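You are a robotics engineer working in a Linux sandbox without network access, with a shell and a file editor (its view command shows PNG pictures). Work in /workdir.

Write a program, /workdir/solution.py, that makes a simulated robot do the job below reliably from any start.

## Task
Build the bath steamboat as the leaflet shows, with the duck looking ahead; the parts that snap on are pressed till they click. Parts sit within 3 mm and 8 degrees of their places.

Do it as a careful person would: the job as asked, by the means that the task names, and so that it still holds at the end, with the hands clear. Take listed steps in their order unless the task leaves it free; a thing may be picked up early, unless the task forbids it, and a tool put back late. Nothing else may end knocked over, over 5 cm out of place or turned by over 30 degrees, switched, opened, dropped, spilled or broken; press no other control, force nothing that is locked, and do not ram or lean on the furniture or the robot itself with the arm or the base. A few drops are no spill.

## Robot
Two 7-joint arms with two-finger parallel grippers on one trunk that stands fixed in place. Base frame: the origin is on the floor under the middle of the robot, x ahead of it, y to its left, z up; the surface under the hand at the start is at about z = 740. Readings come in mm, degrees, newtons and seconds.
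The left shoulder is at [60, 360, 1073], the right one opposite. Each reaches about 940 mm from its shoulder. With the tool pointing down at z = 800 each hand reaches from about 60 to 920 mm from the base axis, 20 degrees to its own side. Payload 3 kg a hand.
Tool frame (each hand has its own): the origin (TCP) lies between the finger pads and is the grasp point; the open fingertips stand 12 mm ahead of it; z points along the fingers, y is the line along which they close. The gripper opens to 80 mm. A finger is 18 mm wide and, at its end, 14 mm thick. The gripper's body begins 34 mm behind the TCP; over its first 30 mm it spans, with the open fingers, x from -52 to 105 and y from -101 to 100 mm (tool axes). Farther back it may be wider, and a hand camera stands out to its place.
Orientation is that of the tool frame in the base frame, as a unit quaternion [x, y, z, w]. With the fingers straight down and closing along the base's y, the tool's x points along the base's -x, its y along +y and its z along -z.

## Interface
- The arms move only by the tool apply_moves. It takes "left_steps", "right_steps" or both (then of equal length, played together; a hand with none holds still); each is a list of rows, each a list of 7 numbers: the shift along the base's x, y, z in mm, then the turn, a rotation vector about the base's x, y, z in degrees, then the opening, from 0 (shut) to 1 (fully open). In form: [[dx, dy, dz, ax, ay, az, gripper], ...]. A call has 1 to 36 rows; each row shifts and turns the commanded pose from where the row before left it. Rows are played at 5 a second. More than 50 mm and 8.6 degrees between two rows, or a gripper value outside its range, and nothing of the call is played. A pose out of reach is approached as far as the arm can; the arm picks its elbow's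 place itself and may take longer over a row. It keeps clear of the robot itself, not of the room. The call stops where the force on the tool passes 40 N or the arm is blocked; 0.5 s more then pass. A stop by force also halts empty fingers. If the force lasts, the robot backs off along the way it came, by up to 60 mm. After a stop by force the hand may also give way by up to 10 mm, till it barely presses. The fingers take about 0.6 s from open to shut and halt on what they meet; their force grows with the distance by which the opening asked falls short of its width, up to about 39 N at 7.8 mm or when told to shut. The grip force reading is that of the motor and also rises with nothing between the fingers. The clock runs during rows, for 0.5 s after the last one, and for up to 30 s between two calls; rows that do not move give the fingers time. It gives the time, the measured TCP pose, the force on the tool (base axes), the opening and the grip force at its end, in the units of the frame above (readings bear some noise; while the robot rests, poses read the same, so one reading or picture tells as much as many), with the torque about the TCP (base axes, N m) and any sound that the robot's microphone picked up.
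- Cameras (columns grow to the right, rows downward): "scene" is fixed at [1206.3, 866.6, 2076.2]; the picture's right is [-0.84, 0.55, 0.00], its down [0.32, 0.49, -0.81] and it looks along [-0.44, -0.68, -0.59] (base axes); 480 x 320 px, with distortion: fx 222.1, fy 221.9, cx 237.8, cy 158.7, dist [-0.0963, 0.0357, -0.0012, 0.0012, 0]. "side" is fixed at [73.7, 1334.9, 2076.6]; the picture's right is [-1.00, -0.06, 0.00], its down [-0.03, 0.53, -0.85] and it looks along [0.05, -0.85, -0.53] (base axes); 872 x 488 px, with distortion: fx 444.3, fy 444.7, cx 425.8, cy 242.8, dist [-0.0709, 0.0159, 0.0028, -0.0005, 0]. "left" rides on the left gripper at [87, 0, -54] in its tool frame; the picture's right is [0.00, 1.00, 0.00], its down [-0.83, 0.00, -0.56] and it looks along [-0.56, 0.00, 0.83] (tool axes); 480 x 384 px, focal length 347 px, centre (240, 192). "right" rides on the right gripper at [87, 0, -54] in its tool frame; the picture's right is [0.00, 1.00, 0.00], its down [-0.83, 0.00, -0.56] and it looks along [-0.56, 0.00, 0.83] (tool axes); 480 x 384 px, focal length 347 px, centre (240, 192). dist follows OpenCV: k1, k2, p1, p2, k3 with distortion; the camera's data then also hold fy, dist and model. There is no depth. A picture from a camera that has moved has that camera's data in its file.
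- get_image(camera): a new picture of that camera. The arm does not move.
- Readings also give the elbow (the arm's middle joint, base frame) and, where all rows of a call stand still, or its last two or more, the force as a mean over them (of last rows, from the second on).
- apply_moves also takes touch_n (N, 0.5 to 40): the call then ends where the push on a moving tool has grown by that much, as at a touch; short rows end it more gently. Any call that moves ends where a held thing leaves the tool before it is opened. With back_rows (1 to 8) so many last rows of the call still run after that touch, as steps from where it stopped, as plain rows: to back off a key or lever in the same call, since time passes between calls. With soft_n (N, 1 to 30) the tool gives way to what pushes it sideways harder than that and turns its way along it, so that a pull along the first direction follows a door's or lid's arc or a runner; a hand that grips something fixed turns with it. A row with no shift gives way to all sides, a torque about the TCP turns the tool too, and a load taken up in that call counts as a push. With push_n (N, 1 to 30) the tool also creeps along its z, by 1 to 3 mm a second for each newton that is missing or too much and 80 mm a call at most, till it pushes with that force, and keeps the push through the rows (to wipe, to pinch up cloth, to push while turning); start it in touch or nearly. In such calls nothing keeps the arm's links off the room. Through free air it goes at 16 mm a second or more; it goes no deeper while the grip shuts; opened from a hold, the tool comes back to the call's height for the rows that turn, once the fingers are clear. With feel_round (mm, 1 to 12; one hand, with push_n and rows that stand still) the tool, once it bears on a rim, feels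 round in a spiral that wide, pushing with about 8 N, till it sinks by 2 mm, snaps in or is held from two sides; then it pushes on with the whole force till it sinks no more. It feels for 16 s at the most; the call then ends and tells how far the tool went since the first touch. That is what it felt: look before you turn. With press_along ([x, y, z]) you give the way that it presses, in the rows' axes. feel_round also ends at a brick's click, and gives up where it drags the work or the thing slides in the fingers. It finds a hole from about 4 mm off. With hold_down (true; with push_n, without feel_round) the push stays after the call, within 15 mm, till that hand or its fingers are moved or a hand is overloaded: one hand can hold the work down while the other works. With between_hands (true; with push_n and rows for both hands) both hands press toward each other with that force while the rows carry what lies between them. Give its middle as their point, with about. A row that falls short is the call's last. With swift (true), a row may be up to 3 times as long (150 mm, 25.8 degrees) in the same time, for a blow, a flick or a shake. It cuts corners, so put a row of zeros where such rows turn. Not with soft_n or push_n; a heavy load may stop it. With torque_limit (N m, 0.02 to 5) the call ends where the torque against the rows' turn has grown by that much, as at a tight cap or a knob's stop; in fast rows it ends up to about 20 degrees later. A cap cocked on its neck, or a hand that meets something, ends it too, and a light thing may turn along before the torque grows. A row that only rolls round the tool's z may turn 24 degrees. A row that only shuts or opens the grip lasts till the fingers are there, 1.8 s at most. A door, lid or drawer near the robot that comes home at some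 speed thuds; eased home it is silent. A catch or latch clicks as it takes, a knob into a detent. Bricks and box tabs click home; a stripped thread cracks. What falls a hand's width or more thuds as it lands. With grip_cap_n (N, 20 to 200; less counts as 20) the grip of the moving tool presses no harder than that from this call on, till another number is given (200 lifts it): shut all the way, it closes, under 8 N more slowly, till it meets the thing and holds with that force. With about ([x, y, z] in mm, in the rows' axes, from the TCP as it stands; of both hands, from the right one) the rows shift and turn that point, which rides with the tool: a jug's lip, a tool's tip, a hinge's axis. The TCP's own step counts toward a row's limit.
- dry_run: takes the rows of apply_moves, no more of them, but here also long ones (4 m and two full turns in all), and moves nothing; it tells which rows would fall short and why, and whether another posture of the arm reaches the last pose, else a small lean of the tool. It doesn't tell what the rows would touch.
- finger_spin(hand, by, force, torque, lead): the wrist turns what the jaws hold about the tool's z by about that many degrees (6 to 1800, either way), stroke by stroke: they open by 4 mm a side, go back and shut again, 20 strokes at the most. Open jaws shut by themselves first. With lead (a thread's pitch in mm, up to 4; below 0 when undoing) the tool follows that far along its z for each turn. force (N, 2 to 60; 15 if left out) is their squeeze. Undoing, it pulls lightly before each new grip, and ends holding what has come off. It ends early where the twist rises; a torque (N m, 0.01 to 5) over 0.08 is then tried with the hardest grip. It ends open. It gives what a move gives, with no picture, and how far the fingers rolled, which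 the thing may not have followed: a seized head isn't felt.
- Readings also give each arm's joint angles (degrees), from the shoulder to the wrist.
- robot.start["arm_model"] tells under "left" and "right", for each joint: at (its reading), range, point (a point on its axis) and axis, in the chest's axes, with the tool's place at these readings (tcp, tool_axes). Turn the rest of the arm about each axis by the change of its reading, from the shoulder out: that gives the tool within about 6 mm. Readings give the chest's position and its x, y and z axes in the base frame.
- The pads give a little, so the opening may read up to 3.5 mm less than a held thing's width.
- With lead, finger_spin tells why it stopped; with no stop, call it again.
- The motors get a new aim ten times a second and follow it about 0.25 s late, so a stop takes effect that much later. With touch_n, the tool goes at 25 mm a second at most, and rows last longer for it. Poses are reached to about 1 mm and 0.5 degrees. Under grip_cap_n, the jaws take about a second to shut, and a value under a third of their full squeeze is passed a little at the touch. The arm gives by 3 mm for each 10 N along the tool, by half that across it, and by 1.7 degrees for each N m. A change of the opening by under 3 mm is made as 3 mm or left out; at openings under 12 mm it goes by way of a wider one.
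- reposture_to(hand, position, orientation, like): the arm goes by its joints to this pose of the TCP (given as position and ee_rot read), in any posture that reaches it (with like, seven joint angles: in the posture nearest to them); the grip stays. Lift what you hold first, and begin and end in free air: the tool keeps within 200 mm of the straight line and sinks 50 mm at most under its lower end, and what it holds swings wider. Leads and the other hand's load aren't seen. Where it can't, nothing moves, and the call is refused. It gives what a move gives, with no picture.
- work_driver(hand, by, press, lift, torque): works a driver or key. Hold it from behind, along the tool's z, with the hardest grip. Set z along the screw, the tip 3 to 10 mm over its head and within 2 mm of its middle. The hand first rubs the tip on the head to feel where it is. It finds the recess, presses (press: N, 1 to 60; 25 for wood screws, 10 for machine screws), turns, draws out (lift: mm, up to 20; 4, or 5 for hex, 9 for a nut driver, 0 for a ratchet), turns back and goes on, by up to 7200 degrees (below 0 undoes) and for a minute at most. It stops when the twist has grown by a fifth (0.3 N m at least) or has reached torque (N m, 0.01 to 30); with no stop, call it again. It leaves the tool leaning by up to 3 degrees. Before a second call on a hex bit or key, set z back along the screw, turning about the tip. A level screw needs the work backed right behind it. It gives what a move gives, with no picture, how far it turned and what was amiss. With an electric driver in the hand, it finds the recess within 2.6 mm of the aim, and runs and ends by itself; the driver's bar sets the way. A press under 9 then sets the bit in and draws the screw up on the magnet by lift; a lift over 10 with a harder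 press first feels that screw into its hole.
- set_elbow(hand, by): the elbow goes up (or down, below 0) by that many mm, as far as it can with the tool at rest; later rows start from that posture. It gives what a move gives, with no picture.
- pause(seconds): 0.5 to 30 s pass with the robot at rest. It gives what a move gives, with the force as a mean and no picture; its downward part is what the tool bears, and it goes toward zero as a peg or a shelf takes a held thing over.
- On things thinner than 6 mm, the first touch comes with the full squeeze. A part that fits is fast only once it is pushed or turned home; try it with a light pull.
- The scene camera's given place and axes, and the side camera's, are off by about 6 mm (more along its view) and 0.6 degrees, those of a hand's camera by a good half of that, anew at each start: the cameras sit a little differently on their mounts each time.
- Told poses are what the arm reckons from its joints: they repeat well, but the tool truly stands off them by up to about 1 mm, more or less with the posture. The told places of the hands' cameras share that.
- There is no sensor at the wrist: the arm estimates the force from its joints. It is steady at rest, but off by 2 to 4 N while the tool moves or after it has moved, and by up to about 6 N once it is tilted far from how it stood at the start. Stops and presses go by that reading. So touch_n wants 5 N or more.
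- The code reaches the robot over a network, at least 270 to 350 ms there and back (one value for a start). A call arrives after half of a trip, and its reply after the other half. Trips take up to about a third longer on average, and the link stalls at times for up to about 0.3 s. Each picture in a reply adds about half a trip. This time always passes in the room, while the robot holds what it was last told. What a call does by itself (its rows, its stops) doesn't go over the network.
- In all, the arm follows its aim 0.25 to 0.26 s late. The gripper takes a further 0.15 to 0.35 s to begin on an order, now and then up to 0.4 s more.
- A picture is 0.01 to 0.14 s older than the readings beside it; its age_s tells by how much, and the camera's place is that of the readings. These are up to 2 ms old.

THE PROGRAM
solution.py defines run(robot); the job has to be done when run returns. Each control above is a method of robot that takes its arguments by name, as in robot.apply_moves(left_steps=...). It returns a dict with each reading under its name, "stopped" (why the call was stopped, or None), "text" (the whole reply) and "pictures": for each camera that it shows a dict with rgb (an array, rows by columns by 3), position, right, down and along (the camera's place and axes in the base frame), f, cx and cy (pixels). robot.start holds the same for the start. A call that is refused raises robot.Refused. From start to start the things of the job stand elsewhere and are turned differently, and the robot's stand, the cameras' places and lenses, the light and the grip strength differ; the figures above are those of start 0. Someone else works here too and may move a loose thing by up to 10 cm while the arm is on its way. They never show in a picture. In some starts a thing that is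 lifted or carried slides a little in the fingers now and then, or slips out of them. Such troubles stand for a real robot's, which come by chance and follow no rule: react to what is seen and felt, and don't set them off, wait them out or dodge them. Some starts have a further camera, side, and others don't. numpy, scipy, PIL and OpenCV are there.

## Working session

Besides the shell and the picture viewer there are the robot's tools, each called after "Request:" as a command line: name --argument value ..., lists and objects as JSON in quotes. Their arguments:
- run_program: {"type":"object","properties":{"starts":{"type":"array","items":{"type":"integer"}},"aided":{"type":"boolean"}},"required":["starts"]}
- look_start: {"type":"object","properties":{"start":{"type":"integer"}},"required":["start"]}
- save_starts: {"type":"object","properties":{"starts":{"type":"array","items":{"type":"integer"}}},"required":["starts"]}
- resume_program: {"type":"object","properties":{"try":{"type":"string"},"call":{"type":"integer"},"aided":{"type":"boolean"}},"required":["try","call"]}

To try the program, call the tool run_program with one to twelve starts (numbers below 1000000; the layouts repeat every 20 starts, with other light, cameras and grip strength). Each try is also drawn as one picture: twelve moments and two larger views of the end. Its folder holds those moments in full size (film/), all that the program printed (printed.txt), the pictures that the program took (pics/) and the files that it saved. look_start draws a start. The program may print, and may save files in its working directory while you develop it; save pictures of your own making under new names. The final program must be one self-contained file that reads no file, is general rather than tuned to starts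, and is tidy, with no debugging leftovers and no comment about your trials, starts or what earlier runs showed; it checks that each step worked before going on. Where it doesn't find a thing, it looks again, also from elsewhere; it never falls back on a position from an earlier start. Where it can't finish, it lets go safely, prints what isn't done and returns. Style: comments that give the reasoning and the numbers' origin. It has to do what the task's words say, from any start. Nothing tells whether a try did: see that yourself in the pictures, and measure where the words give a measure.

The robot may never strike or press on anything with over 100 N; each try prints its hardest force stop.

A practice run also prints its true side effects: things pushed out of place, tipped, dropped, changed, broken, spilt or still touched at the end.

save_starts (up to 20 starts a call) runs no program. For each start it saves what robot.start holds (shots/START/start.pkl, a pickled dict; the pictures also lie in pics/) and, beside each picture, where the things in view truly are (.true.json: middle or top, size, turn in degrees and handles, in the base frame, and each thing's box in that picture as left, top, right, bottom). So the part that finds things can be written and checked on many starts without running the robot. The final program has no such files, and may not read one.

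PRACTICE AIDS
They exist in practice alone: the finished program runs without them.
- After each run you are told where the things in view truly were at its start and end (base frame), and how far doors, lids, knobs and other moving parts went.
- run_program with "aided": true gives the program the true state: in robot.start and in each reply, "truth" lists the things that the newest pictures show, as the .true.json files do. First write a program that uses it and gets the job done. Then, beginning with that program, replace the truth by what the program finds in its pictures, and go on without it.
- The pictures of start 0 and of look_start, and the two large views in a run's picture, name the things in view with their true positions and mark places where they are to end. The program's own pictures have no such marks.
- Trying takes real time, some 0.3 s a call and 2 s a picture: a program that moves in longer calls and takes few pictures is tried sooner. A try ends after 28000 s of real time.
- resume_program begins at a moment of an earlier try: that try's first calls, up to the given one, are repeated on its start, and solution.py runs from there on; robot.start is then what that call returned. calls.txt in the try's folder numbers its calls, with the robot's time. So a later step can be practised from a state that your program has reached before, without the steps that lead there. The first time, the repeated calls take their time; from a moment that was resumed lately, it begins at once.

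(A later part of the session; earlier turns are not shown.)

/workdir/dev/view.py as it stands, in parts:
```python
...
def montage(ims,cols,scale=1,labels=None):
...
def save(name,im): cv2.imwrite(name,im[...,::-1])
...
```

```bash
cd /workdir && cat dev/pmodels.py dev/dimfit.py dev/fit1.py dev/xarm.py
```

```text
# parametric part models for the dimension fit
def inset(outline,d):
    o=np.array(outline,float); e=unit(np.roll(o,-1,0)-o); n=np.c_[-e[:,1],e[:,0]]; m=np.roll(n,1,0)
    return o+d*(n+m)/(1+(n*m).sum(1))[:,None]
def walls(colour,outline,d,zs):
    o=np.array(outline,float); i=inset(o,d); n=len(o)
    return [(colour,prism([o[k],o[(k+1)%n],i[(k+1)%n],i[k]],zs)) for k in range(n)]
def rect(x,a,b): return [(x-a,-b),(x+a,-b),(x+a,b),(x-a,b)]
def disc(r,T): return apply(T,rod(r,-0.3,0.05,sides=16))
M={}
def model(**d):
    def f(fn): M[fn.__name__]=(fn,d); return fn
    return f
@model(xs=-75,w=40,x1=55,x2=95,y2=26,h=33,t=3,xb=-13.5,tb=1.5,fl=3,mx=-44,ma=22.5,mb=19.5,mh=9,bx=31,ba=28.5,bb=13.5,bh=9,pt=2.5,fy0=29,fy1=35,fz0=15,fz1=17,fz2=32,fx=-90,sx=-105,sw=3.3,sz=26,sc=5.5,sh=36,s0=-70,s1=53,sz0=19,sz1=25)
def hull(p):
    o=[(p.xs,-p.w),(p.x1,-p.w),(p.x2,-p.y2),(119,0),(p.x2,p.y2),(p.x1,p.w),(p.xs,p.w)]
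    S=[('red',prism(o,(0,p.fl)))]+walls('red',o,p.t,(p.fl,p.h))+[('red',box((p.xb-p.tb,p.xb+p.tb),(-p.w+p.t,p.w-p.t),(p.fl,p.h)))]
    S+=walls('red',rect(p.mx,p.ma,p.mb),p.pt,(p.fl,p.mh))+walls('red',rect(p.bx,p.ba,p.bb),p.pt,(p.fl,p.bh))
    for s in(1,-1):
        ys=(s*p.fy0,s*p.fy1)
        S+=[('red',plate([(-119,p.fz1),(p.xs,p.fz0),(p.xs,p.sz),(-119,p.sz)],ys)),
            ('red',plate([(-119,p.sz),(p.sx-p.sw,p.sz),(p.sx-p.sw,p.sh),(p.sx-p.sc,40),(-119,40)],ys)),
            ('red',plate([(p.xs,p.sz),(p.sx+p.sw,p.sz),(p.sx+p.sw,p.sh),(p.sx+p.sc,40),(p.fx,40),(p.xs,p.fz2)],ys)),
            ('white',box((p.s0,p.s1),(s*(p.w-.3),s*(p.w+.3)),(p.sz0,p.sz1)))]
    return S
@model(w=40,x1=3,x2=43,y2=26,z0=5,z1=9,b0=-63,b1=3,bw=20.5,bh=19,px=38,pr=6.5,ph=19,qr=3.8,top=31)
def deck(p):
    o=[(-67,-p.w),(p.x1,-p.w),(p.x2,-p.y2),(67,0),(p.x2,p.y2),(p.x1,p.w),(-67,p.w)]
    return [('brown',prism(o,(p.z0,p.z1))),('brown',box((p.b0,p.b1),(-p.bw,p.bw),(p.z1,p.bh))),
            ('brown',rod(p.pr,p.z1,p.ph,at=(p.px,0))),('brown',lathe((p.qr,p.ph),(p.qr,p.top-1),(p.qr-1,p.top),at=(p.px,0)))]
@model(a=35,b=23,z1=27,z2=30,px=-21,py=11,pr=4.5,top=41,b0=6,b1=28,bw=14,bh=37,hz=14,hr=5,hx=20)
def cabin(p):
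    S=[('white',box((-p.a,p.a),(-p.b,p.b),(0,p.z1))),('blue',box((-p.a,p.a),(-p.b,p.b),(p.z1,p.z2))),('blue',box((p.b0,p.b1),(-p.bw,p.bw),(p.z2,p.bh)))]
    for s in(1,-1):
        S+=[('blue',lathe((p.pr,p.z2),(p.pr,p.top-1),(p.pr-1,p.top),at=(p.px,s*p.py)))]
        S+=[('black',disc(p.hr,shift(x,s*p.b,p.hz)@turn(X,-90*s))) for x in(-p.hx,0,p.hx)]
    return S
@model(a=19,b=16,h=24,r1=6.2,h1=36,r2=3.2,top=46,rx=13,ry=10,rr=1.8)
def motor(p):
    return [('green',box((-p.a,p.a),(-p.b,p.b),(0,p.h))),('white',rod(p.r1,p.h,p.h1)),('steel',lathe((p.r2,p.h1),(p.r2,p.top-1),(p.r2-1,p.top)))]+[('steel',rod(p.rr,p.h,p.h+.6,at=(s*p.rx,s*p.ry),sides=12)) for s in(1,-1)]
@model(a=25,b=10,h=16)
def ballast(p): return [('steel',box((-p.a,p.a),(-p.b,p.b),(0,p.h)))]
@model(R=26,d0=20,d1=23,hr=7,hz=26,hz2=28,ar=3,L=41,pr=25,pt=1)
def wheel(p):
    S=[('steel',rod(p.ar,-p.L,p.L,sides=16))]
    for s in(1,-1): S+=[('orange',rod(p.R,s*p.d0,s*p.d1,sides=32)),('orange',lathe((p.hr,s*p.d1),(p.hr,s*p.hz),(p.hr-2,s*p.hz2)))]
    return S+[('orange',apply(turn(Z,a),box((3,p.pr),(-p.pt,p.pt),(-p.d0,p.d0)))) for a in range(0,360,45)]
@model(a=17,b=21,z0=6,z1=10,r=8,top=24,hr=3.5,sx=0)
def roof(p): return [('red',box((-p.a,p.a),(-p.b,p.b),(p.z0,p.z1))),('red',rod(p.r,p.z1,p.top,at=(p.sx,0))),('black',disc(p.hr,shift(p.sx,0,p.top)))]
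@model(a=14,b=17,h=28,t=2.5,w0=12,w1=22,wa=9,wb=12)
def house(p):
    return walls('yellow',rect(0,p.a,p.b),p.t,(0,p.h))+[('black',box((-p.wa,p.wa),(s*(p.b-.3),s*(p.b+.2)),(p.w0,p.w1))) for s in(1,-1)]+[('black',box((s*(p.a-.3),s*(p.a+.2)),(-p.wb,p.wb),(p.w0,p.w1))) for s in(1,-1)]
@model(r0=3,z0=12,r1=6.5,z1=25,r2=2.8,top=70,f0=53,f1=69,fx=-25,fz=68.5,ft=.8)
def mast(p): return [('white',rod(p.r0,0,p.z0,sides=16)),('white',rod(p.r1,p.z0,p.z1)),('white',rod(p.r2,p.z1,p.top,sides=16)),('green',plate([(-2,p.f0),(-2,p.f1),(p.fx,p.fz)],(-p.ft,p.ft)))]
@model(r=7,h=13,t=3,z0=11.5,z1=22,x2=7,z2=12,x3=16.5,z3=17,x4=17,z4=23,x5=14,z5=26.5,x6=10,z6=26.5,hr=3.3)
def winder(p):
    return [('yellow',rod(p.r,0,p.h)),('black',disc(p.hr,turn(X,180)))]+[('yellow',plate([(0,p.z0),(s*p.x2,p.z2),(s*p.x3,p.z3),(s*p.x4,p.z4),(s*p.x5,p.z5),(s*p.x6,p.z6),(0,p.z1)],(-p.t,p.t))) for s in(1,-1)]
@model(r=12,h=12,bx=-3,bz=17,ba=19,bb=13.5,bc=10,hx=5,hz=30,hr=9,cx=3,cr=6.5,c0=37,top=41,kx=15,kz=29,ka=5,kb=3.5,kc=2.2,sr=4.5,pitch=0)
def duck(p):
    return [('yellow',rod(p.r,0,p.h)),('yellow',apply(shift(p.bx,0,p.bz)@turn(Y,p.pitch),egg((0,0,0),(p.ba,p.bb,p.bc)))),('yellow',egg((p.hx,0,p.hz),(p.hr,)*3,8)),('blue',rod(p.cr,p.c0,p.top,at=(p.cx,0))),('orange',egg((p.kx,0,p.kz),(p.ka,p.kb,p.kc),6)),('black',disc(p.sr,turn(X,180)))]
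@model(r=9,h=35,R=9.5,top=44,hr=5)
def stack(p): return [('red',rod(p.r,0,p.h)),('black',rod(p.R,p.h,p.top)),('black',disc(p.hr,turn(X,180)))]
@model(R=13,r=5,ph=-9)
def ring(p):
    c=np.arange(14)*2*np.pi/14; s=np.c_[p.R+p.r*1.015*np.cos(c),0*c,5+p.r*1.015*np.sin(c)]
    return [('orange' if k//3%2==0 else 'white',np.vstack([apply(turn(Z,p.ph+15*j),s) for j in(k,k+1)])) for k in range(24)]
import pickle,sys,types,json,os
sys.path.insert(0,'dev')
for f in('src/a_geom.py','src/c_see.py','dev/pmodels.py'): exec(open(f).read())
from view import montage,save
np.set_printoptions(precision=2,suppress=True,linewidth=200)
def build(n,d): return M[n][0](types.SimpleNamespace(**d))
def fingers(w): return Shape([('black',box((-12,12),(s*(w/2-1),s*(w/2+30)),(-40,13.5))) for s in(1,-1)],50)
def overlay(v,shape,T,screens=(),k=None,out=380):
    e=Edges(v,shape,T,3,screens,5000)
    c=v.project(apply(T,shape.corners)); lo,hi=np.maximum(c.min(0),0),np.minimum(c.max(0),v.size); m=(lo+hi)/2; r=(hi-lo).max()/2+6
    k=out/(2*r); A=np.array([[k,0,-(m[0]-r)*k],[0,k,-(m[1]-r)*k]])
    im=(255*(cv2.warpAffine(v.rgb,A,(out,out),flags=cv2.INTER_CUBIC)/255.)**.75).astype(np.uint8)
    _,w=e.misses(T,.8)
    for p,q in zip(e.pixel,w): cv2.circle(im,tuple(np.int32((p-(m-r))*k*8)),8,(0,255,0) if q>.3 else (255,0,255),-1,cv2.LINE_AA,3)
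    return im
def solve(views,bodies,dims,mounts,sched,free=None,jit=True):
    """bodies: dict(name,kind,T,views,prior(T0,sig6), optional hand=True); views: View with .cam"""
    free=list(dims) if free is None else free
    off={v_id:np.zeros(6) for b in bodies for v_id in b['views']}
    d0={n:dict(M[n][1]) for n in dims}
    for reach,spread in sched:
        sh={n:Shape(build(n,dims[n])) for n in {b['kind'] for b in bodies}}
        J={}
        for n in free:
            if n in sh: J[n]=np.stack([(np.vstack([s for _,s in build(n,{**dims[n],k:dims[n][k]+.01})])-sh[n].corners)*100 for k in dims[n]],-1)
        col={};c=0
        for key,m in [(('b',i),6) for i in range(len(bodies))]+[(('m',h),6) for h in mounts]+[(('d',n),len(dims[n])) for n in J]+[(('v',i),6) for i in off]: col[key]=np.arange(c,c+m); c+=m
        H=np.zeros((c,c)); g=np.zeros(c); stat={}
        for i in off: views[i].camera=nudge(views[i].told@mounts[views[i].cam],off[i])
        for bi,b in enumerate(bodies):
            for i in b['views']:
                v=views[i]; s=sh[b['kind']]
                T=b['T']
                sc=[(fingers(v.width),v.tool)]+[(sh[o['kind']],o['T']) for o in bodies if o is not b and i in o['views']]
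                e=Edges(v,s,T,reach,sc,1500)
                if len(e.index)<5: continue
                r,w=e.misses(T,spread); stat.setdefault(b['name'],[]).append(np.average(e.misses(T,.8)[1],weights=e.length))
                rate,P=e.slopes(T); Jc=-step_slopes(rate,P,v.camera[:3,3]); Rc=v.camera[:3,:3]
                A=[step_slopes(rate,P,T[:3,3]),np.c_[Jc[:,:3]@Rc,Jc[:,3:]@Rc],Jc]; ix=[col['b',bi],col['m',v.cam],col['v',i]]
                if b['kind'] in J:
                    en=s.edge['ends'][e.index]; t=s.edge['part'][e.index][:,None,None]
                    A.append(np.einsum('ni,nik->nk',rate@T[:3,:3],J[b['kind']][en[:,0]]*(1-t)+J[b['kind']][en[:,1]]*t)); ix.append(col['d',b['kind']])
                A=np.hstack(A); ix=np.concatenate(ix); w=w*e.length/10/(.5*spread+.2)**2
                H[np.ix_(ix,ix)]+=A.T@(A*w[:,None]); g[ix]+=A.T@(w*r)
        def prior(ix,err,sig): H[ix,ix]+=1/np.array(sig)**2; g[ix]-=err/np.array(sig)**2
        for bi,b in enumerate(bodies): prior(col['b',bi],difference(b['T'],b['T0']),b['sig'])
        for h in mounts: prior(col['m',h],difference(mounts[h],np.eye(4)),[4,4,4,.5,.5,.5])
        for n in J: prior(col['d',n],np.array([dims[n][k]-d0[n][k] for k in dims[n]]),2.)
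        for i in off: prior(col['v',i],off[i],[.15]*3+[.03]*3 if jit else 1e-3)
        x=np.linalg.solve(H,g)
        for bi,b in enumerate(bodies): b['T']=nudge(b['T'],x[col['b',bi]])
        for h in mounts: mounts[h]=mounts[h]@nudge(np.eye(4),x[col['m',h]])
        for n in J:
            for k,d in zip(dims[n],x[col['d',n]]): dims[n][k]+=d
        for i in off: off[i]+=x[col['v',i]]
    for i in off: views[i].camera=nudge(views[i].told@mounts[views[i].cam],off[i])
    return {k:round(np.mean(v),2) for k,v in stat.items()},off
def load(run):
    V=[]
    for s in pickle.load(open(run+'/shots.pkl','rb')):
        v=View(s); v.cam=s['cam']; v.width=s.get('width',80); v.tag=s['tag']; v.raw=s; V.append(v)
    return V
exec(open('dev/dimfit.py').read())
V=load('runs/005_start0')
mounts={'right':nudge(np.eye(4),np.array([2.25,1.05,-1.77,-0.26,0.01,-0.42])),'left':nudge(np.eye(4),np.array([0.54,-1.34,-2.7,0.08,0.21,0.03]))}
dims={n:dict(M[n][1]) for n in M}
up=[2,2,1,.1,.1,2]; ly=[3,3,3,15,15,15]
def B(kind,c,yaw,z,views,name=None): return dict(name=name or kind,kind=kind,T=shift(c[0],c[1],z)@turn(Z,yaw),views=list(views),sig=up)
def L(kind,c,R,mid,views,name=None): return dict(name=name or kind,kind=kind,T=shift(*c)@R@shift(*-np.array(mid)),views=list(views),sig=ly)
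bodies=[B('hull',(740,-13),79,740,[23,24,25,26,27,28,29,30,31,34,35]),B('deck',(637,302),-90,744,range(0,10)),B('cabin',(790,227),-76,744,[5,7,8,13,14,15,16]),
 B('motor',(710,285),-90,744,[0,1,2,3,5,6,7,8,9,10,13,14,16]),B('ballast',(710,370),-90,744,[0,1,2,5,6,7,9,10,11,12,13]),
 L('wheel',(780,374,770),turn(Z,-90)@turn(X,90),(0,0,0),[5,6,9,10,11,12,13]),
 B('roof',(752,-348),127,744,[36,37,38,39,40,41,42,43,44]),B('house',(554,-249),16,740,[45,46,47]),B('ring',(740,-267),9,744,[36,37,38,39,40,41,42,43,44]),
 L('mast',(856,-365,750),turn(Z,0)@turn(X,95)@turn(Z,-35),(-9,0,35),[50,51,52,43]),
 L('winder',(598,97,746),turn(Z,-55)@turn(X,104),(0,0,13.5),[17,18,19,20]),
 L('duck',(679,-297,756),turn(Z,-46)@turn(X,99)@turn(Z,-25),(-1,0,20.5),[36,37,38,39,41,43]),
 L('stack',(846,-130,749),turn(Z,122)@turn(X,89),(0,0,22),[48,49,26,27,28,24])]
for b in bodies: b['T0']=b['T'].copy()
def show(sel):
    ims=[]
    for n,i in sel:
        b=[b for b in bodies if b['name']==n][0]; ims.append(overlay(V[i],Shape(build(b['kind'],dims[b['kind']])),b['T']))
    save('tmp/v.png',montage(ims,5,1,[f'{n} {i}' for n,i in sel]))
if len(sys.argv)>1:
    print(solve(V,[b for b in bodies if b['sig'] is up],dims,mounts,[(12,6)]*6+[(8,3)]*4,free=[],jit=False)[0])
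    print(solve(V,bodies,dims,mounts,[(14,6)]*8,free=[],jit=False)[0])
    st,off=solve(V,bodies,dims,mounts,[(8,3)]*5+[(5,2)]*5+[(4,1.3)]*5+[(3,.8)]*4); print(st)
    for h in mounts: print(h,difference(mounts[h],np.eye(4)))
    print('view jitter',np.std(list(off.values()),0))
    for b in bodies: print(b['name'],difference(b['T'],b['T0']),' '.join(f'{k}={v:.1f}' for k,v in dims[b['kind']].items()))
    pickle.dump((bodies,dims,mounts),open('tmp/fit1.pkl','wb'))
else:
    for v in V: v.camera=v.told@mounts[v.cam]
show([('hull',26),('hull',30),('hull',27),('deck',2),('cabin',15),('motor',6),('ballast',9),('wheel',13),('roof',43),('house',45),('house',47),('ring',40),('mast',50),('mast',51),('winder',17),('winder',19),('duck',37),('duck',38),('duck',39),('stack',48)])
# experiment helper
import pickle
np.set_printoptions(precision=2,suppress=True,linewidth=200)
class XArm:
    def __init__(s,robot,h,shots):
        s.r,s.h,s.shots=robot,h,shots; s.last=robot.start
        s.chain=Chain(robot.start['arm_model'][h],pose(robot.start['chest position'])); s.cmd=s.T(); s.g=1.0
    def T(s): return pose(s.last[s.h+'_position'],Rotation.from_quat(s.last[s.h+'_ee_rot']).as_matrix())
    def q(s): return np.array(s.last[s.h+'_joint angles'])
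    def natural(s,T):
        c=s.chain; sg=c.axes[0][2]; az=heading(T[:3,3]-c.shoulder)
        seeds=np.array([[sg*az,30,0,100,0,50,r] for r in(-165,-85,-5,75)],float)
        q,e=c.solve(np.array([T]*4),seeds,40); cost=e*10+abs(q[:,2])+abs(q[:,4])*.3+100*(np.minimum(q-c.low,c.high-q).min(1)<3)
        return q[cost.argmin()],e[cost.argmin()]
    def call(s,rows,**kw):
        while rows:
            s.last=s.r.apply_moves(**{s.h+'_steps':[[float(v) for v in r] for r in rows[:36]]},**kw)
            for r in rows[:36]: s.cmd=nudge(s.cmd,np.array(r[:6]))
            rows=rows[36:]
            if s.last['stopped']: print('   STOP',s.last['stopped']); s.cmd=s.T(); break
        for k in s.last:
            if k not in s.r.start and 'joints allow' not in k and k!='truth': print('   NOTE',k,s.last[k])
    def go(s,T,g=None,step=45,far=False,tag='',wait=0,**kw):
        if g is not None: s.g=g
        d=difference(T,s.cmd); n=int(max(1,np.ceil(np.linalg.norm(d[:3])/step),np.ceil(np.linalg.norm(d[3:])/8)))
        rows=[[*d/n,s.g]]*n
        if far:
            q1,e=s.natural(T); q0=s.q()
            if e>1: print('   unreachable',e)
            n=max(n,int(abs(q1-q0).max()/6)+1)
            while True:
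                P=s.chain.forward(q0+np.linspace(0,1,n+1)[:,None]*(q1-q0))[0]
                P[:,:3,3]=s.cmd[:3,3]+np.linspace(0,1,n+1)[:,None]*d[:3]; P[0]=s.cmd; P[-1]=T
                rows=[[*difference(P[i+1],P[i]),s.g] for i in range(n)]
                if max(np.linalg.norm(r[3:6]) for r in rows)<8.4 or n>100: break
                n+=2
        s.call(rows+[[0]*6+[s.g]]*wait,**kw)
        s.say(tag,T)
    def say(s,tag,T=None):
        L=s.last; h=s.h
        print(h[0],tag,'at',s.T()[:3,3],'err',difference(s.T(),s.cmd if T is None else T),'q',s.q().round().astype(int),'F',L[h+'_wrist_force'],'w',L[h+'_grip_width'],L[h+'_grip_force'],'t',L['time'])
    def grip(s,g,**kw): s.g=g; s.call([[0]*6+[g]],**kw); s.say('grip')
    def look(s,tag='',**extra):
        r=s.r.get_image(camera=s.h); d=dict(r['pictures'][s.h]); d.update(tag=tag,cam=s.h,truth=r.get('truth'),T=s.T(),width=s.last[s.h+'_grip_width'],**extra); s.shots.append(d); return d
def top(x,y,z,yaw,pitch=0): return shift(x,y,z)@turn(Z,yaw)@turn(Y,-pitch)@DOWN
def aim(t,yaw,pitch,d):
    R=top(0,0,0,yaw,pitch); return shift(*(np.array(t)-apply(R@CAMERA,[0,0,d])))@R
```

```bash
cd /workdir && cat dev/e4.py dev/view.py dev/crop.py dev/ortho.py; ls runs/003_start0/pics runs/006_start0; cat shots/0/pics/*right*.true.json | head -c 5000
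```

```text
def run(robot):
    shots=[]; L=XArm(robot,'left',shots); R=XArm(robot,'right',shots)
    R.go(top(560,-300,950,0),tag='home')
    for i in range(3): R.call([[0]*6+[1]]); R.say('rest')
    for d in ([.3,0,0],)*4+([0,-.3,0],)*4+([0,0,-1],)*3+([-5,0,0],[5,0,0]):
        R.go(shift(*d)@R.cmd,tag=str(d))
    # right camera looks level at the show place, and from below
    show=np.array([560,60,980.])
    def views(holder,viewer,yaws,tag,vy,d=190,drop=20):
        for yaw,tilt in yaws:
            holder.go(shift(*show)@turn(X,tilt)@turn(Z,yaw)@DOWN,far=True,tag='show',wait=1)
            viewer.look(tag,held=holder.T(),heldw=holder.last[holder.h+'_grip_width'])
    L.go(top(560,300,1000,0),far=True)
    R.go(aim(show-[0,0,25],90,56,230),far=True,tag='viewer')
    for name,x,y,z,yaw,w in (('deck',637,302+28,767,-90,60),('motor',710,285,762,-90,52),('ballast',710,370,758,-90,40),('cabin',790,227,768,-76,66),('wheel',780,374,782,0,72)):
        if name=='wheel': yaw=-90; z=786
        L.go(top(x,y,z+90,yaw),g=w/80,far=True,tag=name); L.go(top(x,y,z,yaw),step=25); L.grip(0); L.go(top(x,y,z+90,yaw),wait=1); L.look('held '+name)
        L.go(top(600,200,950,yaw))
        views(L,R,((0,0),(-50,0),(-90,0),(-90,-45),(-20,-50)),name,90)
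        L.go(top(600,200,950,yaw),far=True); L.go(top(x,y,z+90,yaw)); L.go(top(x,y,z+.5,yaw),step=25); L.grip(w/80); L.go(top(x,y,z+90,yaw))
    L.go(top(500,400,1000,0),g=1,far=True)
    show=np.array([560,-60,980.])
    R.go(top(560,-300,1000,0),far=True)
    L.go(aim(show-[0,0,25],-90,56,230),far=True,tag='viewer')
    for name,x,y,z,yaw,w in (('roof',752,-348,769,127-180,36),('house',554,-249,764,16+90,48),('hull',740-13.4*.19,-13-13.4*.98,772,79-90,24)):
        R.go(top(x,y,z+90,yaw),g=w/80,far=True,tag=name); R.go(top(x,y,z,yaw),step=25); R.grip(0); R.go(top(x,y,z+90,yaw),wait=1); R.look('held '+name)
        if name=='hull': show=np.array([560,-150,980.])
        R.go(top(600,-200,950,yaw))
        views(R,L,((0,0),(50,0),(90,0),(90,45),(170,30)),name,90)
        if name=='hull': x,y,yaw=640,0,90
        R.go(top(600,-200,950,yaw),far=True); R.go(top(x,y,z+90,yaw)); R.go(top(x,y,z+.5,yaw),step=25); R.grip(w/80); R.go(top(x,y,z+90,yaw))
    pickle.dump(shots,open('shots.pkl','wb'))
import pickle,sys,numpy as np,cv2
def montage(ims,cols,scale=1,labels=None):
    ims=[cv2.resize(i,None,fx=scale,fy=scale,interpolation=cv2.INTER_CUBIC if scale>=1 else cv2.INTER_AREA) for i in ims]
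    h=max(i.shape[0] for i in ims); w=max(i.shape[1] for i in ims)
    rows=(len(ims)+cols-1)//cols
    W=np.zeros((rows*h,cols*w,3),np.uint8)
    for k,i in enumerate(ims):
        y,x=k//cols*h,k%cols*w; W[y:y+i.shape[0],x:x+i.shape[1]]=i
        if labels: cv2.putText(W,str(labels[k]),(x+3,y+14),0,0.5,(0,0,0),3); cv2.putText(W,str(labels[k]),(x+3,y+14),0,0.5,(255,255,255),1)
    return W
def save(name,im): cv2.imwrite(name,im[...,::-1])
if __name__=='__main__':
    S=pickle.load(open(sys.argv[1]+'/shots.pkl','rb'))
    idx=eval(sys.argv[2]) if len(sys.argv)>2 and sys.argv[2]!='all' else range(len(S))
    cols=int(sys.argv[3]) if len(sys.argv)>3 else 4
    sc=float(sys.argv[4]) if len(sys.argv)>4 else 1
    save('tmp/v.png',montage([S[i]['rgb'] for i in idx],cols,sc,[f"{i} {S[i]['tag']}" for i in idx]))
import pickle,sys,numpy as np,cv2
sys.path.insert(0,'dev')
from view import montage,save
S=pickle.load(open(sys.argv[1]+'/shots.pkl','rb'))
ims=[];lab=[]
out=int(sys.argv[4]) if len(sys.argv)>4 else 480
for i,u,v,r in eval(sys.argv[2]):
    k=out/(2*r); M=np.array([[k,0,-(u-r)*k],[0,k,-(v-r)*k]])
    im=cv2.warpAffine(S[i]['rgb'],M,(out,out),flags=cv2.INTER_CUBIC)
    im=(255*(im/255.)**0.75).astype(np.uint8)
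    ims.append(im);lab.append(f'{i} {u-r},{v-r} x{k:.1f}')
save('tmp/v.png',montage(ims,int(sys.argv[3]),1,lab))
import pickle,sys,numpy as np,cv2
sys.path.insert(0,'dev')
from view import montage,save
from base import *
CAL={'right':[2.25,1.05,-1.77,-0.26,0.01,-0.42],'left':[0.54,-1.34,-2.7,0.08,0.21,0.03]}
def cam(s):
    x=np.array(CAL[s['cam']]); R=Rot.from_matrix(np.array([s['right'],s['down'],s['along']]).T).as_matrix()
    return s['position']+R@x[:3],R@Rot.from_rotvec(np.radians(x[3:6])).as_matrix()
def ortho(s,o,ex,ey,xr,yr,k,g=10):
    p,R=cam(s)
    X,Y=np.meshgrid(np.arange(xr[0],xr[1],1/k),np.arange(yr[1],yr[0],-1/k))
    P=(np.asarray(o)+X[...,None]*ex+Y[...,None]*ey-p)@R
    im=cv2.remap(s['rgb'],(P[...,0]/P[...,2]*347.2+239.5).astype('f'),(P[...,1]/P[...,2]*347.2+191.5).astype('f'),cv2.INTER_CUBIC)
    im=(255*(im/255.)**0.7).astype(np.uint8); ov=im.copy()
    for x in range(int(np.ceil(xr[0]/g))*g,int(xr[1]),g):
        u=int((x-xr[0])*k); cv2.line(ov,(u,0),(u,9999),(0,255,255),1); cv2.putText(im,str(x),(u+1,im.shape[0]-3),0,.35,(255,255,255))
    for y in range(int(np.ceil(yr[0]/g))*g,int(yr[1]),g):
        v=int((yr[1]-y)*k); cv2.line(ov,(0,v),(9999,v),(0,255,255),1); cv2.putText(im,str(y),(1,v-1),0,.35,(255,255,255))
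    return cv2.addWeighted(im,.72,ov,.28,0)
def pack(ims,W=1900):
    rows=[[]]
    for i in ims:
        if sum(j.shape[1] for j in rows[-1])+i.shape[1]>W: rows.append([])
        rows[-1].append(i)
    H=sum(max(j.shape[0] for j in r) for r in rows); out=np.zeros((H,W,3),np.uint8); y=0
    for r in rows:
        x=0
        for j in r: out[y:y+j.shape[0],x:x+j.shape[1]]=j; x+=j.shape[1]
        y+=max(j.shape[0] for j in r)
    return out
if __name__=='__main__':
    S=pickle.load(open('runs/005_start0/shots.pkl','rb'))
    def top(i,c,yaw,z,xr,yr,k=5): R=Rz(yaw); return ortho(S[i],[c[0],c[1],z],R[:,0],R[:,1],xr,yr,k)
    def side(i,c,yaw,y,z0,xr,yr,k=5): R=Rz(yaw); return ortho(S[i],A(c[0],c[1],z0)+R[:,1]*y,R[:,0],R[:,2],xr,yr,k)
    H=(740,-13)
    ims=[top(30,H,79,780,(-75,125),(-45,45),4.5),top(28,H,79,750,(-75,75),(-30,30),4.5),
      side(26,H,79,37,740,(-125,-55),(0,55)),side(23,H,79,40,740,(-80,80),(-5,45),4),top(26,H,79,788,(-125,-55),(-45,45),4),
      top(4,(637,302),-90,753,(-70,70),(-45,45),4),top(4,(637,302),-90,763,(-70,70),(-45,45),4),
      top(16,(790,227),-76,775,(-40,40),(-28,28)),side(16,(790,227),-76,-23,744,(-40,40),(-5,45)),top(5,(710,285),-90,768,(-25,25),(-20,20)),
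      top(43,(752,-348),127,755,(-25,25),(-25,25)),top(45,(554,-249),16,768,(-25,25),(-25,25)),top(51,(854,-368),104,746,(-45,45),(-25,25)),top(17,(598,97),-55,748,(-25,25),(-25,25),6),top(37,(679,-297),-46,757,(-30,30),(-30,30),6),top(49,(846,-130),-148,749,(-20,20),(-30,30))]
    save('tmp/v.png',pack(ims))
runs/003_start0/pics:
000_left.json
000_left.png
000_right.json
000_right.png
000_scene.json
000_scene.png
000_side.json
000_side.png
003_right.json
003_right.png
006_right.json
006_right.png
008_right.json
008_right.png
010_right.json
010_right.png
013_right.json
013_right.png
015_right.json
015_right.png
017_right.json
017_right.png
020_right.json
020_right.png
022_right.json
022_right.png

runs/006_start0:
calls.txt
film
film.png
pics
printed.txt
shots.pkl
solution.py
{"time_s": 0.0, "things": [{"name": "boat hull", "centre": [740.0, -13.0, 760.0], "size": [238.0, 80.0, 40.0], "yaw": 79.0, "tilt": 0, "foot_top_z": [740.0, 780.0], "box": [319, 137, 480, 233]}, {"name": "ballast bar", "centre": [710.0, 370.0, 752.0], "size": [50.0, 20.0, 16.0], "yaw": -90.0, "tilt": 0, "foot_top_z": [744.0, 760.0]}, {"name": "clockwork motor", "centre": [710.0, 285.0, 767.0], "size": [38.0, 32.0, 46.0], "yaw": -90.0, "tilt": 0, "foot_top_z": [744.0, 790.0]}, {"name": "paddle wheel", "centre": [780.0, 374.0, 770.0], "size": [52.0, 52.0, 82.0], "yaw": -90.0, "tilt": 90, "foot_top_z": [743.0, 797.0]}, {"name": "flag mast", "centre": [854.0, -368.0, 750.0], "size": [32.0, 13.0, 70.0], "yaw": 14.0, "tilt": 95, "foot_top_z": [734.0, 766.0], "box": [102, 253, 155, 263]}, {"name": "life ring", "centre": [740.0, -267.0, 749.0], "size": [36.0, 36.0, 10.0], "yaw": 9.0, "tilt": 0, "foot_top_z": [744.0, 754.0], "box": [183, 166, 217, 196]}, {"name": "wing winder", "centre": [598.0, 97.0, 746.0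], "size": [34.0, 14.0, 27.0], "yaw": -55.0, "tilt": 104, "foot_top_z": [736.0, 756.0]}, {"name": "boat deck", "centre": [637.0, 302.0, 759.0], "size": [134.0, 80.0, 31.0], "yaw": -90.0, "tilt": 0, "foot_top_z": [744.0, 775.0]}, {"name": "boat cabin", "centre": [790.0, 227.0, 764.0], "size": [70.0, 46.0, 41.0], "yaw": -76.0, "tilt": 0, "foot_top_z": [744.0, 785.0]}, {"name": "smokestack", "centre": [846.0, -130.0, 749.0], "size": [19.0, 19.0, 44.0], "yaw": -148.0, "tilt": 89, "foot_top_z": [739.0, 759.0], "box": [299, 236, 328, 269]}, {"name": "smokestack", "centre": [838.0, -204.0, 753.0], "size": [19.0, 19.0, 44.0], "yaw": -6.0, "tilt": 89, "foot_top_z": [742.0, 764.0], "box": [237, 243, 273, 258]}, {"name": "wheelhouse", "centre": [554.0, -249.0, 754.0], "size": [28.0, 34.0, 28.0], "yaw": 16.0, "tilt": 0, "foot_top_z": [740.0, 768.0], "box": [188, 0, 224, 10]}, {"name": "wheelhouse roof", "centre": [752.0, -348.0, 756.0], "size": [34.0, 42.0, 24.0], "yaw": 127.0, "tilt": 0, "foot_top_z": [744.0, 768.0], "box": [102, 170, 151, 211]}, {"name": "duck captain", "centre": [679.0, -297.0, 756.0], "size": [42.0, 27.0, 41.0], "yaw": -46.0, "tilt": 99, "foot_top_z": [735.0, 776.0], "box": [142, 114, 189, 154]}, {"name": "boat tray", "centre": [715.0, -285.0, 749.0], "size": [260.0, 270.0, 19.0], "yaw": -90.0, "tilt": 0, "foot_top_z": [740.0, 758.0], "box": [14, 16, 322, 255]}, {"name": "boat fittings tray", "centre": [715.0, 305.0, 746.0], "size": [260.0, 270.0, 12.0], "yaw": -90.0, "tilt": 0, "foot_top_z": [740.0, 752.0]}]}
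```

View /workdir/tmp/v.png

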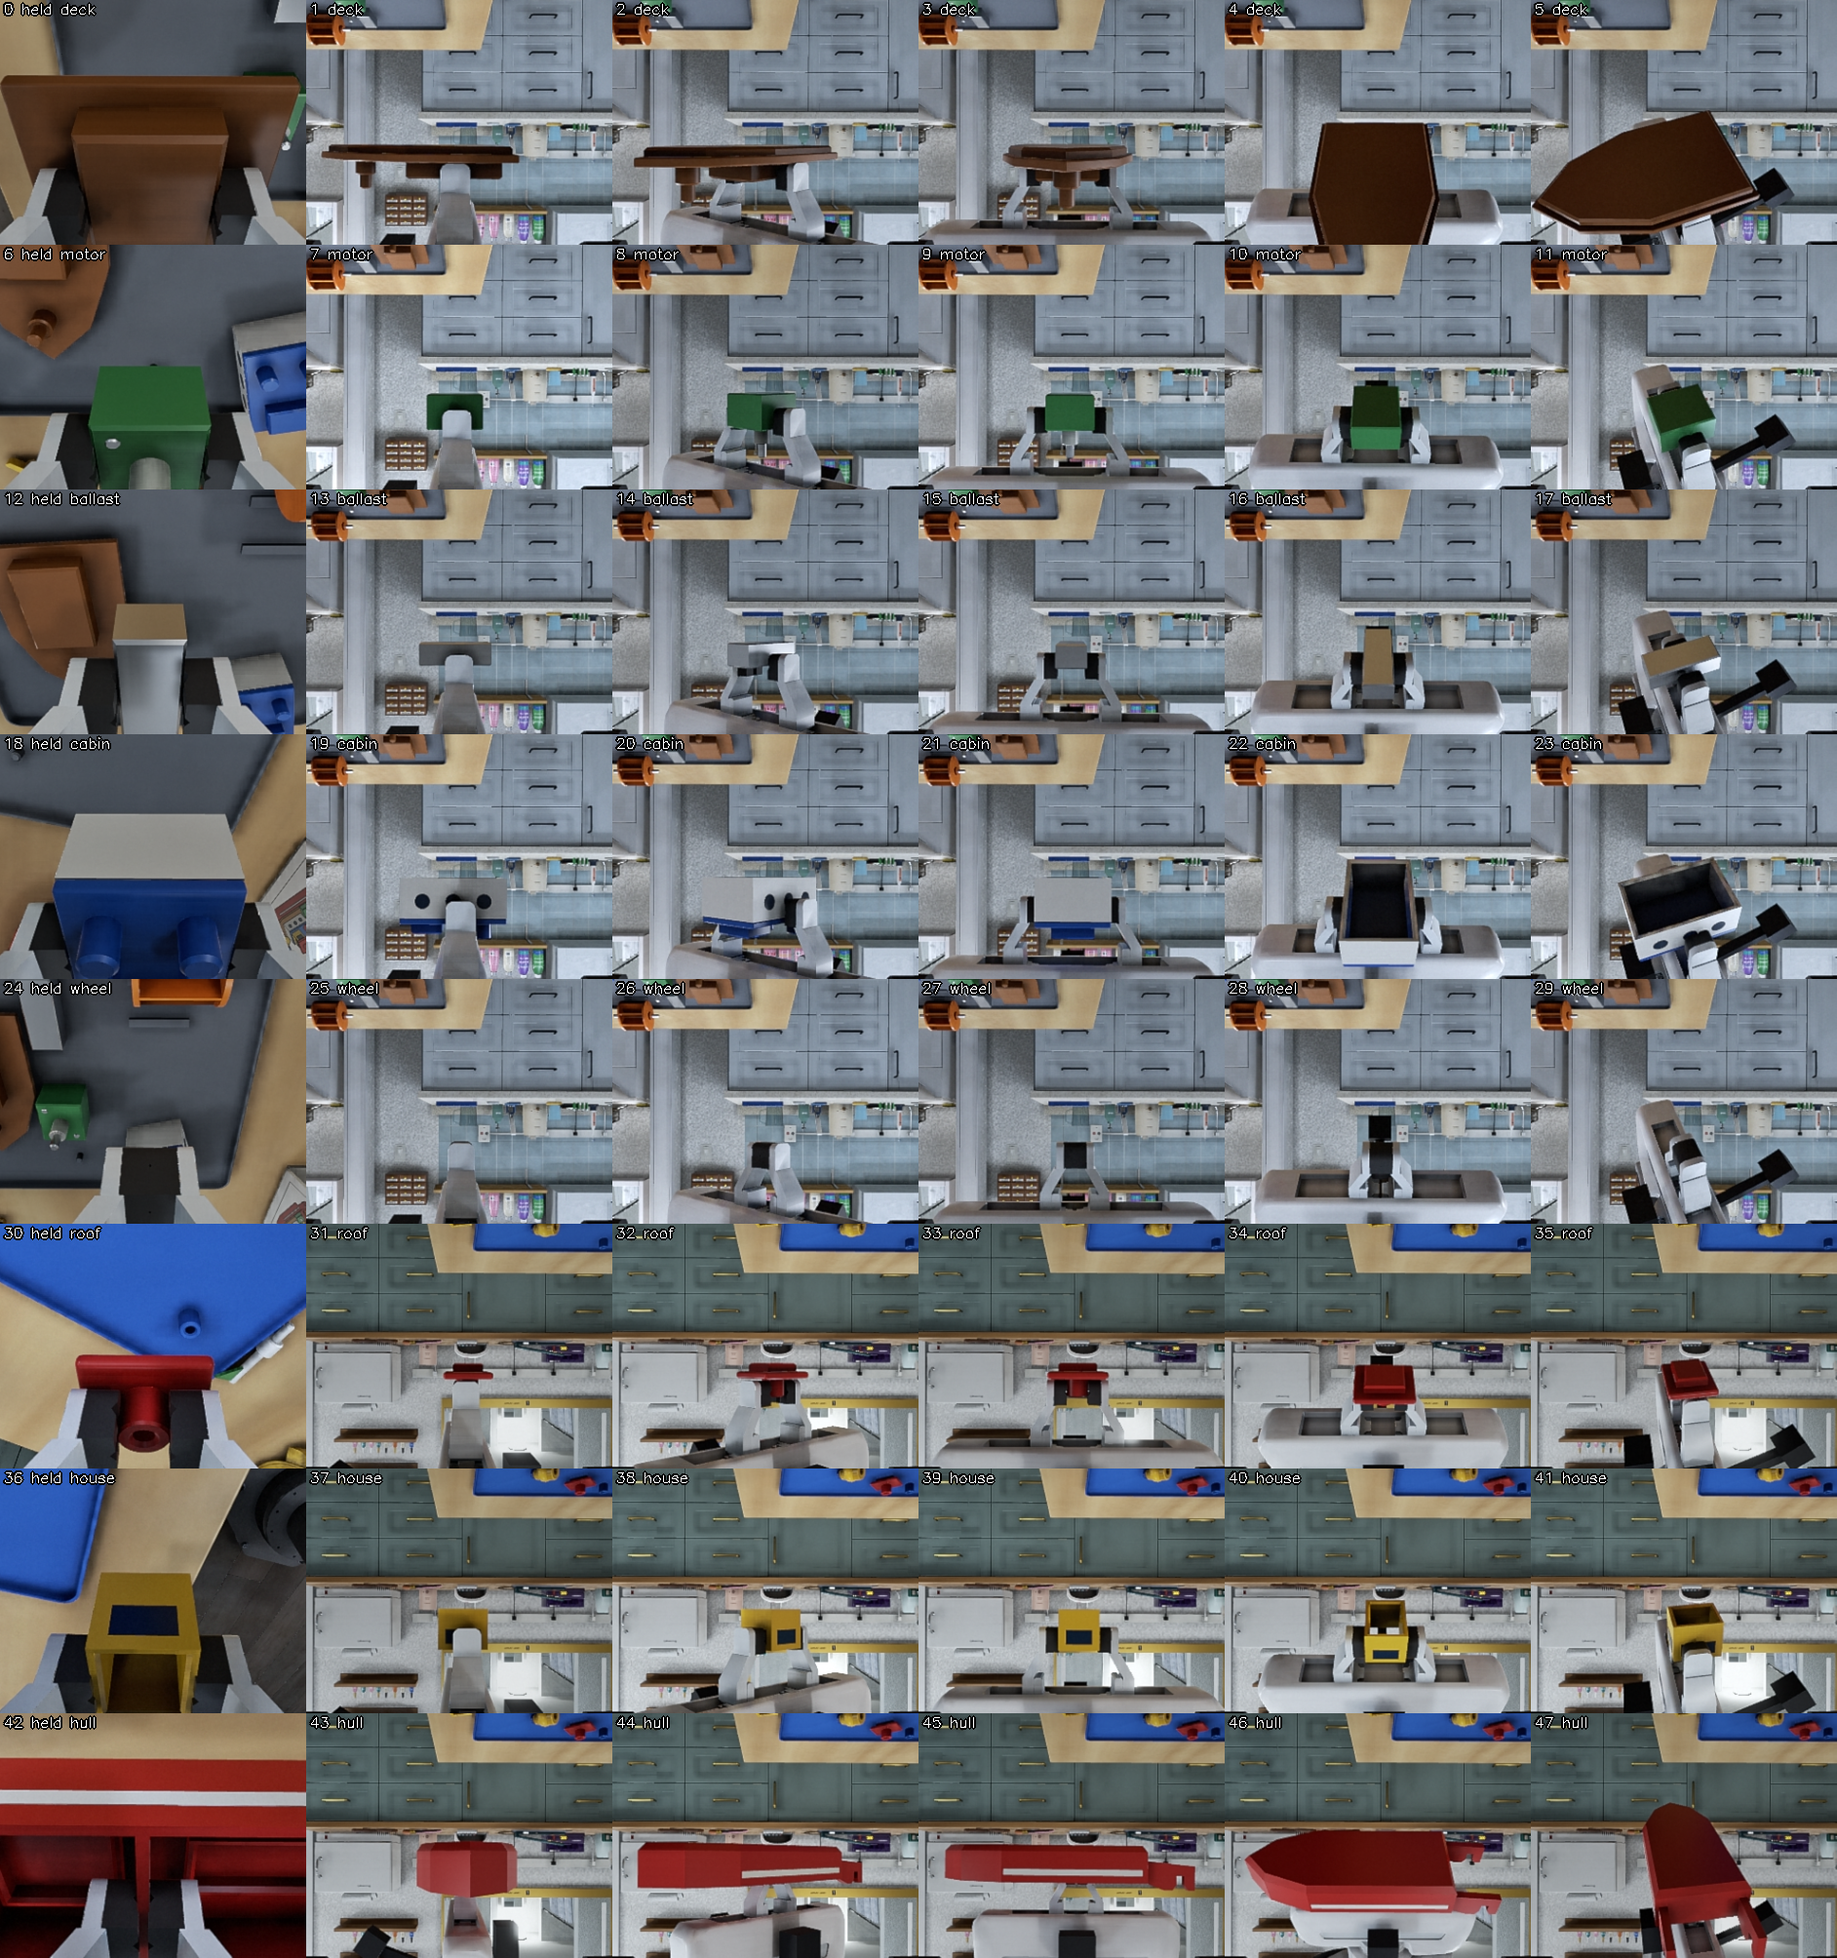

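View /workdir/start0/pics/000_side.png

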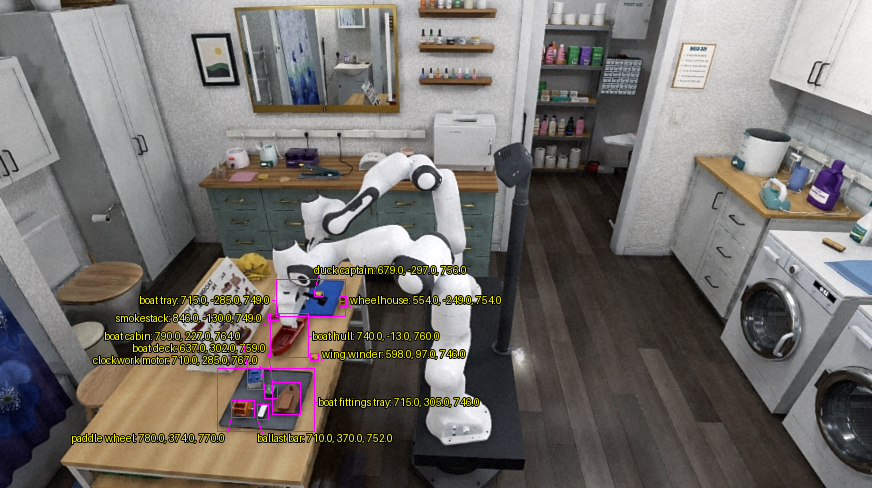

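```bash
cd /workdir && python -c "
import cv2,sys
sys.path.insert(0,'dev')
from view import *
import glob
f=sorted(glob.glob('runs/003_start0/pics/*_right.png'))[1:]
ims=[cv2.imread(x)[...,::-1] for x in f]
save('tmp/v.png',montage(ims,3,1.3,f))
"; cat runs/006_start0/printed.txt | tail -50
```

```text
r show at [558.9 -58.4 980.1] err [-1.1   1.6   0.1  -0.11  0.   -0.34] q [ 20  12  11 117  -3  51  34] F [0.7, -0.9, 0.3] w 14.9 39.4 t 246.2
r show at [558.8 -58.2 979.9] err [-1.2   1.8  -0.1  -0.1  -0.05 -0.31] q [ 16  12  16 117  -4  51 -16] F [1.0, -0.6, -1.2] w 14.9 38.6 t 249.6
r show at [558.9 -58.2 979.8] err [-1.1   1.8  -0.2  -0.24 -0.08 -0.32] q [ 12  12  20 117  -6  51 -55] F [2.3, 0.8, 0.5] w 14.9 39.1 t 252.7
r show at [559.  -58.9 979.9] err [-1.    1.1  -0.1   0.    0.07  0.03] q [  -6   10   30  127   61   42 -114] F [0.8, 1.2, 1.3] w 14.9 38.9 t 256.7
r show at [559.7 -58.4 979.9] err [-0.3   1.6  -0.1   0.03  0.21 -0.16] q [  -5   10   32  126   37   37 -172] F [0.1, -2.6, 0.9] w 14.9 38.8 t 260.4
r  at [ 599.7 -197.8  951.4] err [-0.3   2.2   1.4  -0.05 -0.1   0.02] q [ 15  11   1 123   0  46  70] F [2.8, 0.8, 1.9] w 14.9 38.4 t 270.8
r  at [ 751.5 -346.5  859.8] err [-0.5   1.5   0.8   0.1  -0.05  0.13] q [ 3 39 -2 93  2 48 53] F [0.2, 0.9, -1.2] w 14.9 39.4 t 272.8
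r  at [ 751.8 -346.6  771.2] err [-0.2   1.4   1.7   0.05 -0.15  0.13] q [ 2 49 -1 91  1 40 53] F [1.0, 0.8, 0.7] w 14.9 39.3 t 274.5
   NOTE left_mean force [0.75, 0.7, -0.15]
   NOTE right_mean force [1.05, 0.72, 0.2]
r grip at [ 751.5 -346.5  770.6] err [-0.5   1.5   1.1   0.1  -0.05  0.13] q [ 2 49 -1 91  1 40 53] F [1.0, 0.7, 0.1] w 36.0 0.2 t 275.8
r  at [ 751.8 -346.3  858.9] err [-0.2   1.7  -0.1   0.    0.    0.13] q [ 2 40 -1 93  1 48 53] F [0.0, 0.8, -0.2] w 36.0 0.1 t 277.0
r house at [ 554.8 -245.9  854.7] err [ 0.8   3.1   0.7  -0.16 -0.02  0.26] q [-19  18  31 136 -18  30 -80] F [-0.2, 0.4, -0.1] w 48.1 0.2 t 282.8
r  at [ 554.3 -246.4  764.9] err [ 0.3   2.6   0.9  -0.09  0.07  0.01] q [-12  31  20 132 -30  21 -72] F [0.5, -0.6, 0.0] w 48.1 0.1 t 284.5
   NOTE left_mean force [1.48, 0.58, -0.76]
   NOTE right_mean force [0.78, -0.88, -0.66]
r grip at [ 554.2 -246.4  764.7] err [ 0.2   2.6   0.7  -0.09  0.07  0.01] q [-11  31  20 132 -30  21 -72] F [0.6, -0.7, -0.8] w 27.2 38.9 t 286.5
r  at [ 554.4 -245.8  854.7] err [ 0.4   3.2   0.7  -0.09  0.07  0.01] q [-20  18  31 136 -18  31 -80] F [2.3, 1.2, -0.7] w 27.2 38.9 t 287.9
r  at [ 599.6 -197.   951. ] err [-0.4   3.    1.   -0.09  0.07  0.1 ] q [-18  14  36 123 -11  47 -81] F [0.3, -0.3, 1.2] w 27.2 38.5 t 290.2
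r show at [560.  -57.1 980.9] err [ 0.    2.9   0.9  -0.23  0.11  0.34] q [  5  14  27 117  -8  52  36] F [0.2, 0.6, -0.4] w 27.2 39.3 t 295.0
r show at [560.4 -56.7 981. ] err [ 0.4   3.3   1.   -0.1   0.21 -0.1 ] q [ -2  15  35 116 -11  52 -12] F [1.0, 1.3, 1.0] w 27.2 38.8 t 298.6
r show at [560.  -57.2 981.3] err [ 0.    2.8   1.3  -0.16  0.   -0.16] q [ -6  15  40 117 -12  52 -50] F [3.1, 2.5, 0.0] w 27.2 39.1 t 301.9
r show at [560.7 -57.7 980.8] err [ 0.7   2.3   0.8  -0.25  0.03 -0.07] q [ -39   20   66  129   47   32 -105] F [0.1, -0.1, 2.3] w 27.2 38.6 t 306.0
r show at [559.8 -57.1 981.4] err [-0.2   2.9   1.4  -0.23  0.01 -0.2 ] q [ -40   21   68  128   14   32 -156] F [1.0, -1.7, 0.6] w 27.2 38.8 t 310.0
r  at [ 599.6 -196.7  951.4] err [-0.4   3.3   1.4   0.05 -0.32 -0.06] q [-20  14  37 123 -12  46 -81] F [-0.2, 1.0, 0.1] w 27.2 39.1 t 313.7
r  at [ 553.4 -246.2  854.7] err [-0.6   2.8   0.7   0.05 -0.32  0.01] q [-21  18  32 136 -19  30 -80] F [1.5, 0.5, 1.7] w 27.2 38.8 t 315.2
r  at [ 553.6 -246.4  765.8] err [-0.4   2.6   1.3  -0.07 -0.09  0.01] q [-12  31  21 132 -31  21 -71] F [2.1, 0.7, 1.6] w 27.4 38.6 t 316.8
   NOTE left_mean force [0.76, 1.42, -0.49]
   NOTE right_mean force [2.0, 0.55, 1.69]
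r grip at [ 553.7 -246.   765.1] err [-0.3   3.    0.6  -0.07 -0.09  0.01] q [-12  31  21 132 -31  21 -70] F [2.1, 0.6, 1.6] w 48.2 0.1 t 318.3
r  at [ 553.8 -246.4  854.3] err [-0.2   2.6   0.3  -0.07 -0.09  0.01] q [-21  18  32 136 -19  30 -80] F [1.3, 0.0, -1.9] w 48.2 0.0 t 319.5
r hull at [737.4 -23.5 862.5] err [-0.05  2.63  0.5  -0.21  0.25 -0.25] q [22 52  7 70 -7 58 41] F [0.5, -1.6, -0.3] w 24.1 0.0 t 324.5
r  at [737.9 -23.8 773.5] err [ 0.45  2.33  1.5  -0.1   0.13 -0.14] q [22 61  6 67 -7 52 41] F [-0.1, 0.6, 0.2] w 24.1 0.1 t 326.1
   NOTE left_mean force [0.9, 1.29, 0.0]
   NOTE right_mean force [-0.24, 0.27, 0.12]
r grip at [738.  -23.9 773.2] err [ 0.55  2.23  1.2  -0.1   0.13 -0.14] q [22 61  6 67 -7 52 41] F [0.0, 0.3, -0.2] w 2.7 39.6 t 327.6
r  at [737.9 -23.8 863.6] err [ 0.45  2.33  1.6  -0.1   0.13 -0.14] q [22 52  7 70 -6 59 40] F [0.6, -1.1, 0.1] w 2.7 39.5 t 329.1
r  at [ 600.7 -197.   950.9] err [ 0.7   3.    0.9  -0.22  0.14 -0.14] q [  8  12   9 122  -3  46  30] F [0.4, 0.6, -1.0] w 2.7 38.8 t 332.4
r show at [ 561.  -147.3  981.4] err [ 1.    2.7   1.4  -0.11  0.23 -0.11] q [ 10   6  13 126  -2  49  24] F [0.0, 0.3, -1.2] w 2.7 38.8 t 335.0
r show at [ 561.2 -148.3  981.3] err [ 1.2   1.7   1.3   0.05 -0.1  -0.31] q [  8   6  15 126  -2  49 -25] F [1.8, 0.1, -2.0] w 2.7 39.1 t 338.4
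r show at [ 560.5 -148.5  981.4] err [ 0.5   1.5   1.4  -0.   -0.32 -0.16] q [  6   6  17 126  -2  48 -65] F [1.8, 0.4, -0.6] w 2.7 38.7 t 341.6
r show at [ 561.2 -148.4  981.1] err [ 1.2   1.6   1.1  -0.36  0.22  0.09] q [  -5    6   18  131   59   50 -120] F [0.3, 0.7, -1.9] w 2.7 38.7 t 345.3
r show at [ 561.  -147.6  981.4] err [ 1.    2.4   1.4  -0.08  0.28 -0.38] q [  -3    4   21  131   41   44 -182] F [2.5, -0.4, -1.7] w 2.7 39.4 t 349.1
r  at [ 600.7 -196.9  951.4] err [ 0.7   3.1   1.4  -0.24 -0.08  0.16] q [  8  12   9 123  -3  46 -71] F [1.0, 0.6, -0.4] w 2.7 39.1 t 354.2
r  at [640.2   2.2 862.9] err [ 0.2   2.2   0.9  -0.24 -0.24  0.  ] q [ 22  38  11  95 -10  47 -52] F [0.1, 1.4, -0.9] w 2.7 38.9 t 356.0
r  at [640.8   2.8 773.2] err [ 0.8   2.8   0.7  -0.08 -0.24  0.08] q [ 23  48  10  93 -12  40 -51] F [0.6, 2.2, -0.1] w 2.7 38.9 t 357.6
   NOTE left_mean force [1.26, 0.08, -0.08]
   NOTE right_mean force [0.48, 2.06, 0.64]
r grip at [640.7   2.7 773.1] err [ 0.7   2.7   0.6  -0.08 -0.08  0.08] q [ 23  48  10  93 -12  40 -51] F [0.6, 2.1, 1.0] w 23.8 0.1 t 359.1
r  at [640.3   2.7 862.1] err [ 0.3   2.7   0.1  -0.08 -0.08  0.08] q [ 22  39  12  95 -10  47 -52] F [0.3, 1.3, 0.5] w 23.8 0.0 t 360.3
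```

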